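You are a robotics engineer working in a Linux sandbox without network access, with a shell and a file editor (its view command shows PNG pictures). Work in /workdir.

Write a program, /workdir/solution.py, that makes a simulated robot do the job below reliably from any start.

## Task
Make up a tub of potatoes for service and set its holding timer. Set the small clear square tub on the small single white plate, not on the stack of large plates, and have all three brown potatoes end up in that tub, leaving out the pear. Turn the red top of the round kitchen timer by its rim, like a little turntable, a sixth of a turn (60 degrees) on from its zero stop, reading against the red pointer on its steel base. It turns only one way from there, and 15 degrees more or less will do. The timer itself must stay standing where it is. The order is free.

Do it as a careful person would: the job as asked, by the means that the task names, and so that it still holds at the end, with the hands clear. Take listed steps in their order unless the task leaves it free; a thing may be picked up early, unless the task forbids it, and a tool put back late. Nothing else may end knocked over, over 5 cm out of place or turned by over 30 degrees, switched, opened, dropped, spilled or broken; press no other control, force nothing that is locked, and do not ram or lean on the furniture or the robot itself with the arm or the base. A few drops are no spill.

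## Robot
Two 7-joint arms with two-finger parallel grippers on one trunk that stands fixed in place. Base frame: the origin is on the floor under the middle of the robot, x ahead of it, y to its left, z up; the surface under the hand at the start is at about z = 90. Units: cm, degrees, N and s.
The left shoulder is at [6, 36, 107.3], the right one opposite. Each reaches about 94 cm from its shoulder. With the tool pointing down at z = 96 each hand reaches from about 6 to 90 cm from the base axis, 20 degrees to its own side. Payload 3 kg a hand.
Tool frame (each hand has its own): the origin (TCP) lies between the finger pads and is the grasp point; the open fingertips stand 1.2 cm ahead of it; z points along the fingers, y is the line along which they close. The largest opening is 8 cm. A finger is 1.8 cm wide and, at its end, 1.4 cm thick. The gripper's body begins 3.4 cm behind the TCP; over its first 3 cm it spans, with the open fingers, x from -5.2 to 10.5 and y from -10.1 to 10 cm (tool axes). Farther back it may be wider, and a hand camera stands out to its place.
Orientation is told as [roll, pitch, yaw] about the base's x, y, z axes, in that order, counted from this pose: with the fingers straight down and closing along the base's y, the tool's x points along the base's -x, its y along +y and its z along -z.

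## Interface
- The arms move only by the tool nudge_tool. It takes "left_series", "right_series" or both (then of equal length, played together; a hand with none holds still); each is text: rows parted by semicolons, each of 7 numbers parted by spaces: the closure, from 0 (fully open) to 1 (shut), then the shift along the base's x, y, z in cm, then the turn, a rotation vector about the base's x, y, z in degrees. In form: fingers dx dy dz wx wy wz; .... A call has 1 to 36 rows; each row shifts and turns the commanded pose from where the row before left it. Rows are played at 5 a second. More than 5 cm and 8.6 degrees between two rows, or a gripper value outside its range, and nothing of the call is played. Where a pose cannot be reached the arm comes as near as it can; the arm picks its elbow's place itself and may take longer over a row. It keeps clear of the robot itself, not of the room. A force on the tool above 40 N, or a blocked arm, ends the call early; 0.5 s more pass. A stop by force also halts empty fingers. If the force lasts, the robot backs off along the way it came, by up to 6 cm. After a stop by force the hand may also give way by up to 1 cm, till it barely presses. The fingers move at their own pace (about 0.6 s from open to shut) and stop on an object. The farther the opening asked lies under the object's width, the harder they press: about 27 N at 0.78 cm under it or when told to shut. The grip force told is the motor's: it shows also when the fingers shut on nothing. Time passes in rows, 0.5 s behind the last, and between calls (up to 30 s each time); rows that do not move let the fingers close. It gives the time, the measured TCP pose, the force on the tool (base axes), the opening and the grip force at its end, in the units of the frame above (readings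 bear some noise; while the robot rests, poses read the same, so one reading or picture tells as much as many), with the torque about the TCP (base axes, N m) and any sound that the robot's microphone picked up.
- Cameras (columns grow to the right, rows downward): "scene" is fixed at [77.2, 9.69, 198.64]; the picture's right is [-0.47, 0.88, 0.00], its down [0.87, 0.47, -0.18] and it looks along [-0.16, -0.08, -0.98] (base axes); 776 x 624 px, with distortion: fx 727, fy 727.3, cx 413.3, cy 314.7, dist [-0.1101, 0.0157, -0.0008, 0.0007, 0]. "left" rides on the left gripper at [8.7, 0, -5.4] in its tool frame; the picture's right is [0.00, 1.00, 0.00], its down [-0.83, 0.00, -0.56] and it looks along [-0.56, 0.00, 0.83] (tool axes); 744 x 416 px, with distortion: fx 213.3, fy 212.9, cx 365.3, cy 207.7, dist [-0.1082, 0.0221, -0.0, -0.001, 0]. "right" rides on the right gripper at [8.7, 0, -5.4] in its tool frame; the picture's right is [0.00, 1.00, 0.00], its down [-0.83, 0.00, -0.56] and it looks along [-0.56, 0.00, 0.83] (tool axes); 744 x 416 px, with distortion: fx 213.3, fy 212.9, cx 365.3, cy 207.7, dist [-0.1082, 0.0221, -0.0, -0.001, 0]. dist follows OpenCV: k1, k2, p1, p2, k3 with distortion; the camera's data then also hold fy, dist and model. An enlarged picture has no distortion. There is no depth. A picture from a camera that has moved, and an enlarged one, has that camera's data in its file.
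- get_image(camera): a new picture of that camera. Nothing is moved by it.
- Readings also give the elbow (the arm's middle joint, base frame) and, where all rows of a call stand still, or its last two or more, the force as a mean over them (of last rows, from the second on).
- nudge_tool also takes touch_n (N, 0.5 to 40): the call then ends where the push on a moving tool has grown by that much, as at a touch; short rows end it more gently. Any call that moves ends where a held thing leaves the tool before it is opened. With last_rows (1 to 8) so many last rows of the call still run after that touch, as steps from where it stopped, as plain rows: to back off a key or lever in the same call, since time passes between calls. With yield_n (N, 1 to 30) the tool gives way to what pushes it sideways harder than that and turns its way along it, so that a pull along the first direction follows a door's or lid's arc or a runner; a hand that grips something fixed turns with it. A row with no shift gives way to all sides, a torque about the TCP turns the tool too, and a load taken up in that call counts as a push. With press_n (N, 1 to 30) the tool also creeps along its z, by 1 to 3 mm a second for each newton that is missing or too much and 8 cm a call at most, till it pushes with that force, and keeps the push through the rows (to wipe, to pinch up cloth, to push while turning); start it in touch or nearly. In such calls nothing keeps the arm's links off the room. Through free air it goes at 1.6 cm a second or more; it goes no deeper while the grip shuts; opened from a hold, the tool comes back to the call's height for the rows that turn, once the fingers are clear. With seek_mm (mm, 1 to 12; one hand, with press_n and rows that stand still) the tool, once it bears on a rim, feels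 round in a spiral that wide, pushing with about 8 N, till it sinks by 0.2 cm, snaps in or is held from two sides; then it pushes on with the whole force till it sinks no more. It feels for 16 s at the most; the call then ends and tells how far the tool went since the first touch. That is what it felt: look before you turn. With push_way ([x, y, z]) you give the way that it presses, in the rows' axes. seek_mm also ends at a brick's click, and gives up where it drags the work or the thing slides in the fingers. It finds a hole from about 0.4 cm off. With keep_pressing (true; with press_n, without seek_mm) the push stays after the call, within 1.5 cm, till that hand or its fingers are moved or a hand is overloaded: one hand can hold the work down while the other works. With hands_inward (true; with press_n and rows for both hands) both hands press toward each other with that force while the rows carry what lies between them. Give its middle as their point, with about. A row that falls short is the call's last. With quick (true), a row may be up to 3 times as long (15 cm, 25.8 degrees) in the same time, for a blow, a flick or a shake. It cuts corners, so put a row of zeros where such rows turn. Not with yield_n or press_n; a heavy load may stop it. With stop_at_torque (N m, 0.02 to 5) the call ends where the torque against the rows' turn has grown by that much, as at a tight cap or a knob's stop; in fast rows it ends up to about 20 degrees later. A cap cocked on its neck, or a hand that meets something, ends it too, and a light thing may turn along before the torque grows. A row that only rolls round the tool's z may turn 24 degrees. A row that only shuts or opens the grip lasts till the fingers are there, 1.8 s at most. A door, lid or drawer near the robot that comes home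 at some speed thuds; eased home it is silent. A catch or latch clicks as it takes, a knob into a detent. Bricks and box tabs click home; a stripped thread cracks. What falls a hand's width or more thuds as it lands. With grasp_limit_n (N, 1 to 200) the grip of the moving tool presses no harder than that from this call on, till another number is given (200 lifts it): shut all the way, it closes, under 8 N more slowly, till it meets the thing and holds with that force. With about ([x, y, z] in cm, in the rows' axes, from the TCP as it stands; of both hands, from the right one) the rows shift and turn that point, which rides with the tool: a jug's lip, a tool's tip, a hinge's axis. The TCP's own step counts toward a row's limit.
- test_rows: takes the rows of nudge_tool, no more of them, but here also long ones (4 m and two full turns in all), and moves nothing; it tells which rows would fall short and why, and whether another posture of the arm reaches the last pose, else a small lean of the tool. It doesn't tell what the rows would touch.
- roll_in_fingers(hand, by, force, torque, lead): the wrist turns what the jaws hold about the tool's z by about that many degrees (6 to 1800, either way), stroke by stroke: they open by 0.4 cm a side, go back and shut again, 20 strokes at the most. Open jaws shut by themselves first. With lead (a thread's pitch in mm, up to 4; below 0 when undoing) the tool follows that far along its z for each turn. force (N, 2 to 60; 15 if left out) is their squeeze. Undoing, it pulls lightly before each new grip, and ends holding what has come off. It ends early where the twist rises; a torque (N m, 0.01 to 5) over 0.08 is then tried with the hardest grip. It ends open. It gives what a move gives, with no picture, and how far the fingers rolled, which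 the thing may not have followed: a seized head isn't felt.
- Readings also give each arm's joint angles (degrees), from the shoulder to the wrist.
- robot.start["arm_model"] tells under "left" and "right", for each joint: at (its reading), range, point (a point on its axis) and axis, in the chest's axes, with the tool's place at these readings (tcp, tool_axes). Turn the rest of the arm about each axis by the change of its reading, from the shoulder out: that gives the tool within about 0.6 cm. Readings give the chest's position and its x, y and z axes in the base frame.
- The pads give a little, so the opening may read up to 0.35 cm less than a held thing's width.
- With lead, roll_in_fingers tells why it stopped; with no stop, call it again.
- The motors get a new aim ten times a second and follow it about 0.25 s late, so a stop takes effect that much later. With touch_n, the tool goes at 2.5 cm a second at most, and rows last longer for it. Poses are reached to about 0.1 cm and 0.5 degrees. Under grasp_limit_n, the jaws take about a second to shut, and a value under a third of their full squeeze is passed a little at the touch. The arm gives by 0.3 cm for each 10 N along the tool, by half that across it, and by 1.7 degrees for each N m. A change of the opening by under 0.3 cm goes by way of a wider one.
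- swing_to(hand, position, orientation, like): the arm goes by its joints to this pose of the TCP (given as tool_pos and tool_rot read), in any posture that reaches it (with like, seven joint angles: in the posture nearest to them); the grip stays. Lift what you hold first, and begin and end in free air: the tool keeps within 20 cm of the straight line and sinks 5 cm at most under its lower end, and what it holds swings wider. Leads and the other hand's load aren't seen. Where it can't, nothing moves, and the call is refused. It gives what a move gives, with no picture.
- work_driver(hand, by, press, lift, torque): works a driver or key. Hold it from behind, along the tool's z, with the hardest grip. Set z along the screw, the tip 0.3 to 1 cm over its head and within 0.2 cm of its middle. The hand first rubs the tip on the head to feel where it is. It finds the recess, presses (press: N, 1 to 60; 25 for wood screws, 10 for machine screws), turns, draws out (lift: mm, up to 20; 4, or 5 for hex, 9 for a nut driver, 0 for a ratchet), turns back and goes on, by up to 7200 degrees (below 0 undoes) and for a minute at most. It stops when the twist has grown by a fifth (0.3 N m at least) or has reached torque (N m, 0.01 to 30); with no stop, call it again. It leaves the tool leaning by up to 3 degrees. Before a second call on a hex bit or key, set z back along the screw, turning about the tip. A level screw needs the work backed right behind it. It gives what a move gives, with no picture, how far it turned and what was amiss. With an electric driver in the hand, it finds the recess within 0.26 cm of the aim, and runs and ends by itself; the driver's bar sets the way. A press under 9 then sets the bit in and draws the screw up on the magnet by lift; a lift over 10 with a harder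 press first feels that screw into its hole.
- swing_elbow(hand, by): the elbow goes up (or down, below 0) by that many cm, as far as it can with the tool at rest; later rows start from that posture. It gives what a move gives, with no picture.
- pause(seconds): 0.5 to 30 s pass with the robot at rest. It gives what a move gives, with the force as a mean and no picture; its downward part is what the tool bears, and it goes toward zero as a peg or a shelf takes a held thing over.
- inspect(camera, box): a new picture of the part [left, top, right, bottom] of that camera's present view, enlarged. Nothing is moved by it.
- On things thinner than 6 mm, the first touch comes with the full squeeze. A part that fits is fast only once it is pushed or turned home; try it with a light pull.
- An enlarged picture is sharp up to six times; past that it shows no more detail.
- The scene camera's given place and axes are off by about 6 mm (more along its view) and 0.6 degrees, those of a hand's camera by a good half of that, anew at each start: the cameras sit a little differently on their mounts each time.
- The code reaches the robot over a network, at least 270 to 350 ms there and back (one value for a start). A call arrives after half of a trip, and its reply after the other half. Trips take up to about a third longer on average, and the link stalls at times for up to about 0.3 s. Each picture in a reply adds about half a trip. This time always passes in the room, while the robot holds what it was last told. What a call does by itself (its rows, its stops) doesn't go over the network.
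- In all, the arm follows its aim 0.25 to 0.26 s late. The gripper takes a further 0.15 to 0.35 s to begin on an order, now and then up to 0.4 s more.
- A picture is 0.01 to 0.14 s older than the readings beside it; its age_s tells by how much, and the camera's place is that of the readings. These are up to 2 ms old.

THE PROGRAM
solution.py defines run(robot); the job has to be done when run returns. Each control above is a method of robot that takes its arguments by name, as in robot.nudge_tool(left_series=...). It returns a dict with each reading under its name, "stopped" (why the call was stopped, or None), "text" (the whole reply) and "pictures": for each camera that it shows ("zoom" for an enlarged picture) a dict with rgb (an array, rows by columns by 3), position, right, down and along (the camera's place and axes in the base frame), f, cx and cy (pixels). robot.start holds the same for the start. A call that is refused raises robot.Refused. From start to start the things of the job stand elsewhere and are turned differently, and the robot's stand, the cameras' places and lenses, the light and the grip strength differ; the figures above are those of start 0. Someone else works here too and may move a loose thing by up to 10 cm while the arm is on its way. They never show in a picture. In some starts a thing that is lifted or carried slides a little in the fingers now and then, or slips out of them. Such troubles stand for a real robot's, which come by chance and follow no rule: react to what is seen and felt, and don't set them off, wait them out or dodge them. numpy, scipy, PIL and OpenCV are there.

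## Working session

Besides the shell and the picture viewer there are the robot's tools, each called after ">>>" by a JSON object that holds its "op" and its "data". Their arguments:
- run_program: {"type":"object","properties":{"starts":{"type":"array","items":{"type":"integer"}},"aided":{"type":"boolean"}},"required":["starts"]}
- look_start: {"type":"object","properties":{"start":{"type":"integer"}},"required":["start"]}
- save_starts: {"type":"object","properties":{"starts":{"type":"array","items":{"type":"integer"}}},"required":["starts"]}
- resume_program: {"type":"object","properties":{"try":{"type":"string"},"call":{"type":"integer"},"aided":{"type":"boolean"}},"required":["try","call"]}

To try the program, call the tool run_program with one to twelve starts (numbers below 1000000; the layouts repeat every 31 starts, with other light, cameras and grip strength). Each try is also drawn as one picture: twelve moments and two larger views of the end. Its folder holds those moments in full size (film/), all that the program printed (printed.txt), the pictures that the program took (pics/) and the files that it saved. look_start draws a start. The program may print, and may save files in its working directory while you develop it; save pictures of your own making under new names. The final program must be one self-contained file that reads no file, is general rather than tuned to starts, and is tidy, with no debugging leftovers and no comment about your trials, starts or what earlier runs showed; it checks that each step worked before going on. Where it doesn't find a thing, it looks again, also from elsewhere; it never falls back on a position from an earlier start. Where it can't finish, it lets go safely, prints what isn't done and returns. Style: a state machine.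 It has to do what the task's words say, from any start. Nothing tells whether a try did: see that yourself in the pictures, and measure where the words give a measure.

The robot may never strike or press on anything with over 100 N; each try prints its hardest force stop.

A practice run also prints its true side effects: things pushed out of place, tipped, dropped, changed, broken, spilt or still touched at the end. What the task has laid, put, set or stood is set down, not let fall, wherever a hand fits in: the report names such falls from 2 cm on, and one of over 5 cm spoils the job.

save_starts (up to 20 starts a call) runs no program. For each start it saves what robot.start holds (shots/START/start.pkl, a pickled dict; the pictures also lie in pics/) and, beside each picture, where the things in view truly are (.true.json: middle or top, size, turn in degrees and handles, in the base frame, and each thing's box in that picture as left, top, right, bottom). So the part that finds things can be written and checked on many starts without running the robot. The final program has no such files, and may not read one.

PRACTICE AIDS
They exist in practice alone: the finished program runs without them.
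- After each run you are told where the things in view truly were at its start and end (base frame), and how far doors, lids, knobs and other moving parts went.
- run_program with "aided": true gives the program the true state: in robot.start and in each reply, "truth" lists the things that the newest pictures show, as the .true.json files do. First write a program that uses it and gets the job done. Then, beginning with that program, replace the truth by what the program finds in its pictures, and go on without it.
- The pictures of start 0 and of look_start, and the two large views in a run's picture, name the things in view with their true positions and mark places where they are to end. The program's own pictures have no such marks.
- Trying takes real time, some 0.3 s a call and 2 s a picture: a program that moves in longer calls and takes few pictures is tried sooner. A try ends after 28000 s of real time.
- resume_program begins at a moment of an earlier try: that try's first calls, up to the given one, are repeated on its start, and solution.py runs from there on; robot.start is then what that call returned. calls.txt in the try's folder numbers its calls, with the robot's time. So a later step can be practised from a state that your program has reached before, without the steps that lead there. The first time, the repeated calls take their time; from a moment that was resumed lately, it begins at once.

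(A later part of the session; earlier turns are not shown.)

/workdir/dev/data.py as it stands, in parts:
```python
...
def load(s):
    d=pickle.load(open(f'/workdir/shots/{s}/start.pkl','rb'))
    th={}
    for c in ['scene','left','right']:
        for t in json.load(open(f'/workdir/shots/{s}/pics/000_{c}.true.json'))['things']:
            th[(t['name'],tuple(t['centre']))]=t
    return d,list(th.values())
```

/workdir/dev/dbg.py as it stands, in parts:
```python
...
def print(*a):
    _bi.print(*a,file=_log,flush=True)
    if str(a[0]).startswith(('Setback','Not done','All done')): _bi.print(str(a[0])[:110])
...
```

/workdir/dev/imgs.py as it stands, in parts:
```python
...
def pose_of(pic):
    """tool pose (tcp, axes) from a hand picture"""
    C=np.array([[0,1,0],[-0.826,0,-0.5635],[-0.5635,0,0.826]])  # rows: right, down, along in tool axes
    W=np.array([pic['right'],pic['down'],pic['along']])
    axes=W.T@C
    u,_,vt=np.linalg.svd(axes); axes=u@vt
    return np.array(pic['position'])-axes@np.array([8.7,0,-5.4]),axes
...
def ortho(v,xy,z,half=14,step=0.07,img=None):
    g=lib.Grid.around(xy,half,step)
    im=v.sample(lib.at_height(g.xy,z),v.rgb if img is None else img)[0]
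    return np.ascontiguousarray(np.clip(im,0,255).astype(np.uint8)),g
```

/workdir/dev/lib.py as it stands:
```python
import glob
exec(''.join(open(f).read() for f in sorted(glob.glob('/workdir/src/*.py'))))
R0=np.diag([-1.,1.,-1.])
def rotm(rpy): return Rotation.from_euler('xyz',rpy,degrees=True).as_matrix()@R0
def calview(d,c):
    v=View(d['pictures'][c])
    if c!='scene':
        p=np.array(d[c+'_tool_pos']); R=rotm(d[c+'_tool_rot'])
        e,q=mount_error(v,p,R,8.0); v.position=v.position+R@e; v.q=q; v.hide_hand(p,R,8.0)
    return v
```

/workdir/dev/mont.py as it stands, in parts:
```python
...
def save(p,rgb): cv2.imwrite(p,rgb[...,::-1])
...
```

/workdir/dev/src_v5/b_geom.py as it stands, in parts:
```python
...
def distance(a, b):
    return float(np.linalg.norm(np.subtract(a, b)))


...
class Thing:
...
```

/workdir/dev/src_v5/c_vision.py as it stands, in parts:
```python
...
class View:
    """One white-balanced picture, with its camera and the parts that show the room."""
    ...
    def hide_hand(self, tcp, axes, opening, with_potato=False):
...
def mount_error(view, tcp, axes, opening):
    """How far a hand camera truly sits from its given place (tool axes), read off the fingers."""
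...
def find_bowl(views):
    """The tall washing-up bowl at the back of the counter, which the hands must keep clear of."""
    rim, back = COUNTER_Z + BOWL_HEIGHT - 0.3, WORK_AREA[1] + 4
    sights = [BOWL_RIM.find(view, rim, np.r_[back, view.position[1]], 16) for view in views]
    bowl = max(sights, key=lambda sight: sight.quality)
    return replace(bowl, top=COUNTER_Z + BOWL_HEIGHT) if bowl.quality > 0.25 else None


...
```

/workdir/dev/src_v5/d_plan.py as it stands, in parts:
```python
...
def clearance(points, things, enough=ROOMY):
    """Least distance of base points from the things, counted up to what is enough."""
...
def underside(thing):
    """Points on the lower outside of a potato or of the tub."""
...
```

View /workdir/view/final030.png

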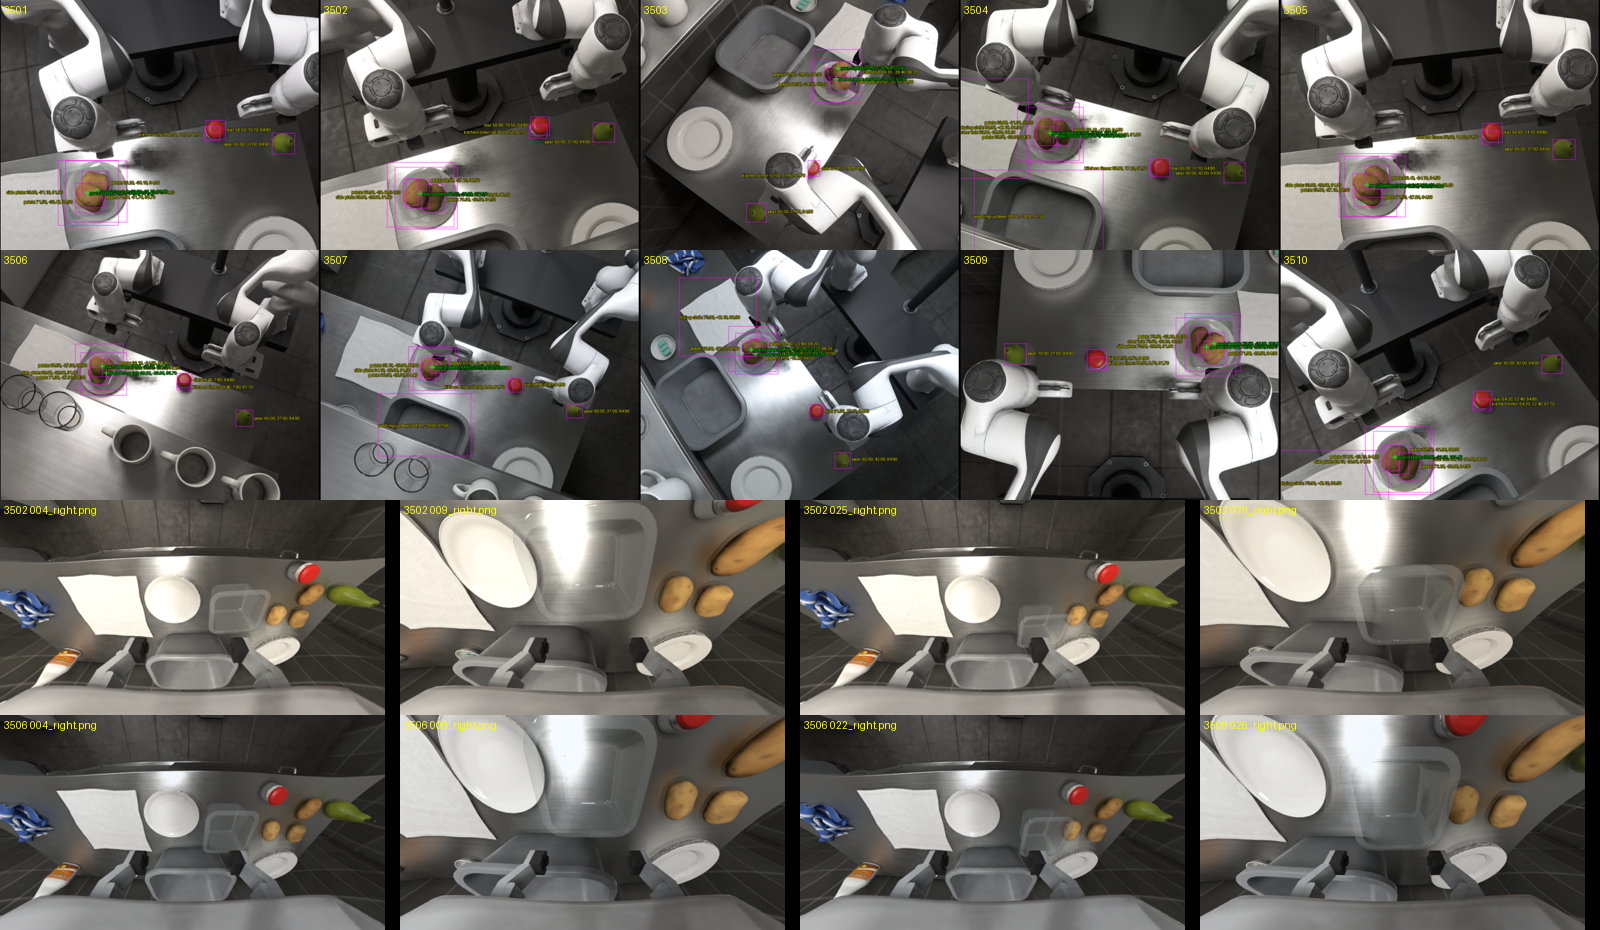

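```bash
cd /workdir; cat > dev/t68.py <<'E'
import sys; sys.path.insert(0,'dev')
import json, glob
from lib import *
from PIL import Image
from imgs import pose_of
for s in range(3501,3511):
    run=f'runs/030_start{s}'
    def pic(f):
        j=json.load(open(f[:-4]+'.json')); j['rgb']=np.array(Image.open(f).convert('RGB')); return j
    F=sorted(glob.glob(f'{run}/pics/*_right.png'))
    p=pic(F[0]); t,a=pose_of(p); e,q=mount_error(View(p),t,a,8.0); B=[]
    for f in(F[1],F[-1]):
        p=pic(f); t,a=pose_of(p); v=View(p,a@e); v.hide_hand(t,a,8.0); B.append(find_bowl([v]))
    print(s,'bowl shift',(B[1].xy-B[0].xy).round(1) if all(B) else None, end=' ')
    if s==3502: print('room of a straight lift',round(min(clearance(underside(Thing('tub',np.array([77,-1.4]),-88,100.0))+(0,0,z),[B[0]]) for z in range(8)),1),end='')
    print()
E
python3 dev/t68.py
```

```text
3501 bowl shift [0.1 0. ] 
3502 bowl shift [0.1 0. ] room of a straight lift -1.4
3503 bowl shift [ 0.2 -0.1] 
3504 bowl shift [ 0.1 -0.1] 
3505 bowl shift [ 0. -0.] 
3506 bowl shift [ 0.2 -0. ] 
3507 bowl shift [ 0. -0.] 
3508 bowl shift [ 0. -0.] 
3509 bowl shift [ 0. -0.] 
3510 bowl shift [-1.5  0.1] 
```

```bash
cd /workdir; cat > dev/t69.py <<'E'
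import sys; sys.path.insert(0,'dev')
import json, glob
from lib import *
from PIL import Image
from imgs import pose_of, ortho
run='runs/030_start3510'
def pic(f):
    j=json.load(open(f[:-4]+'.json')); j['rgb']=np.array(Image.open(f).convert('RGB')); return j
F=sorted(glob.glob(f'{run}/pics/*_right.png'))
p=pic(F[0]); t,a=pose_of(p); e,q=mount_error(View(p),t,a,8.0); V=[]
for f in F[1:]:
    p=pic(f); t,a=pose_of(p)
    if distance(t,(57,-20,120))<1:
        v=View(p,a@e); v.hide_hand(t,a,8.0); b=find_bowl([v]); V.append(v); print(f[-13:],b.xy.round(1),round(b.quality,2))
A,B=[ortho(v,np.array([92.,-14.]),104.7,half=22,step=0.09)[0] for v in(V[0],V[-1])]
g=lambda x:x.mean(2)
mix=np.dstack([g(A),g(B),g(B)]).astype(np.uint8)
Image.fromarray(np.hstack([A,B,mix])).save('view/b3510.png')
E
python3 dev/t69.py
```

```text
005_right.png [100.  -14.2] 0.45
035_right.png [100.1 -14.2] 0.47
056_right.png [100.1 -14.2] 0.46
081_right.png [100.1 -14.1] 0.47
101_right.png [100.  -14.1] 0.47
123_right.png [100.2 -14.2] 0.48
141_right.png [100.  -14.2] 0.47
163_right.png [100.1 -14.1] 0.47
199_right.png [ 98.6 -14.1] 0.47
```

View /workdir/view/b3510.png

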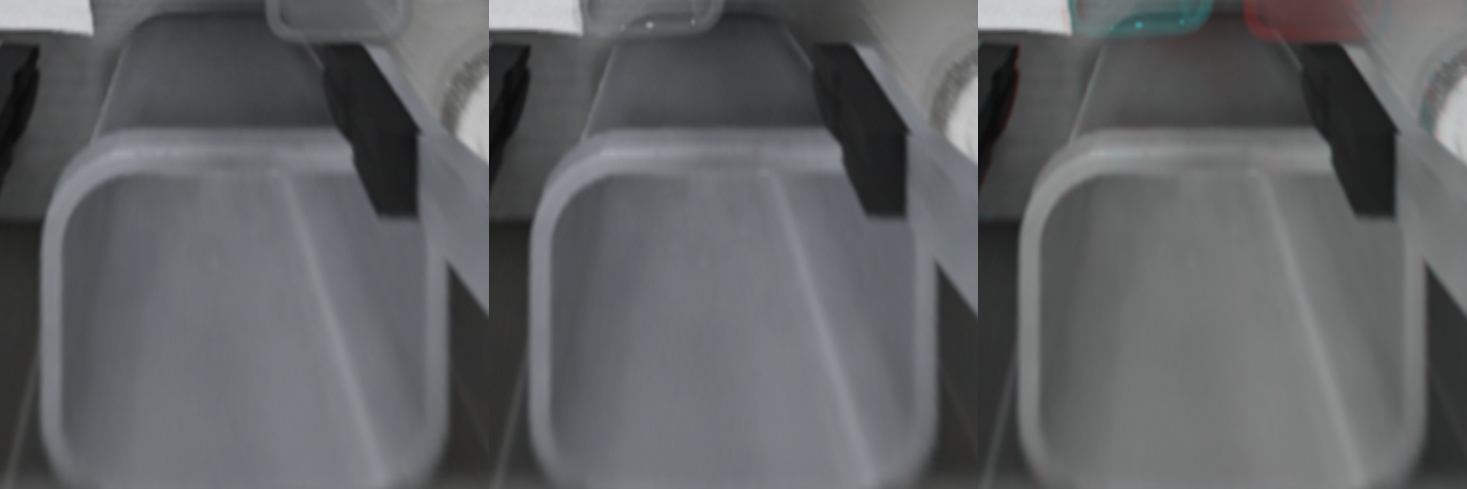

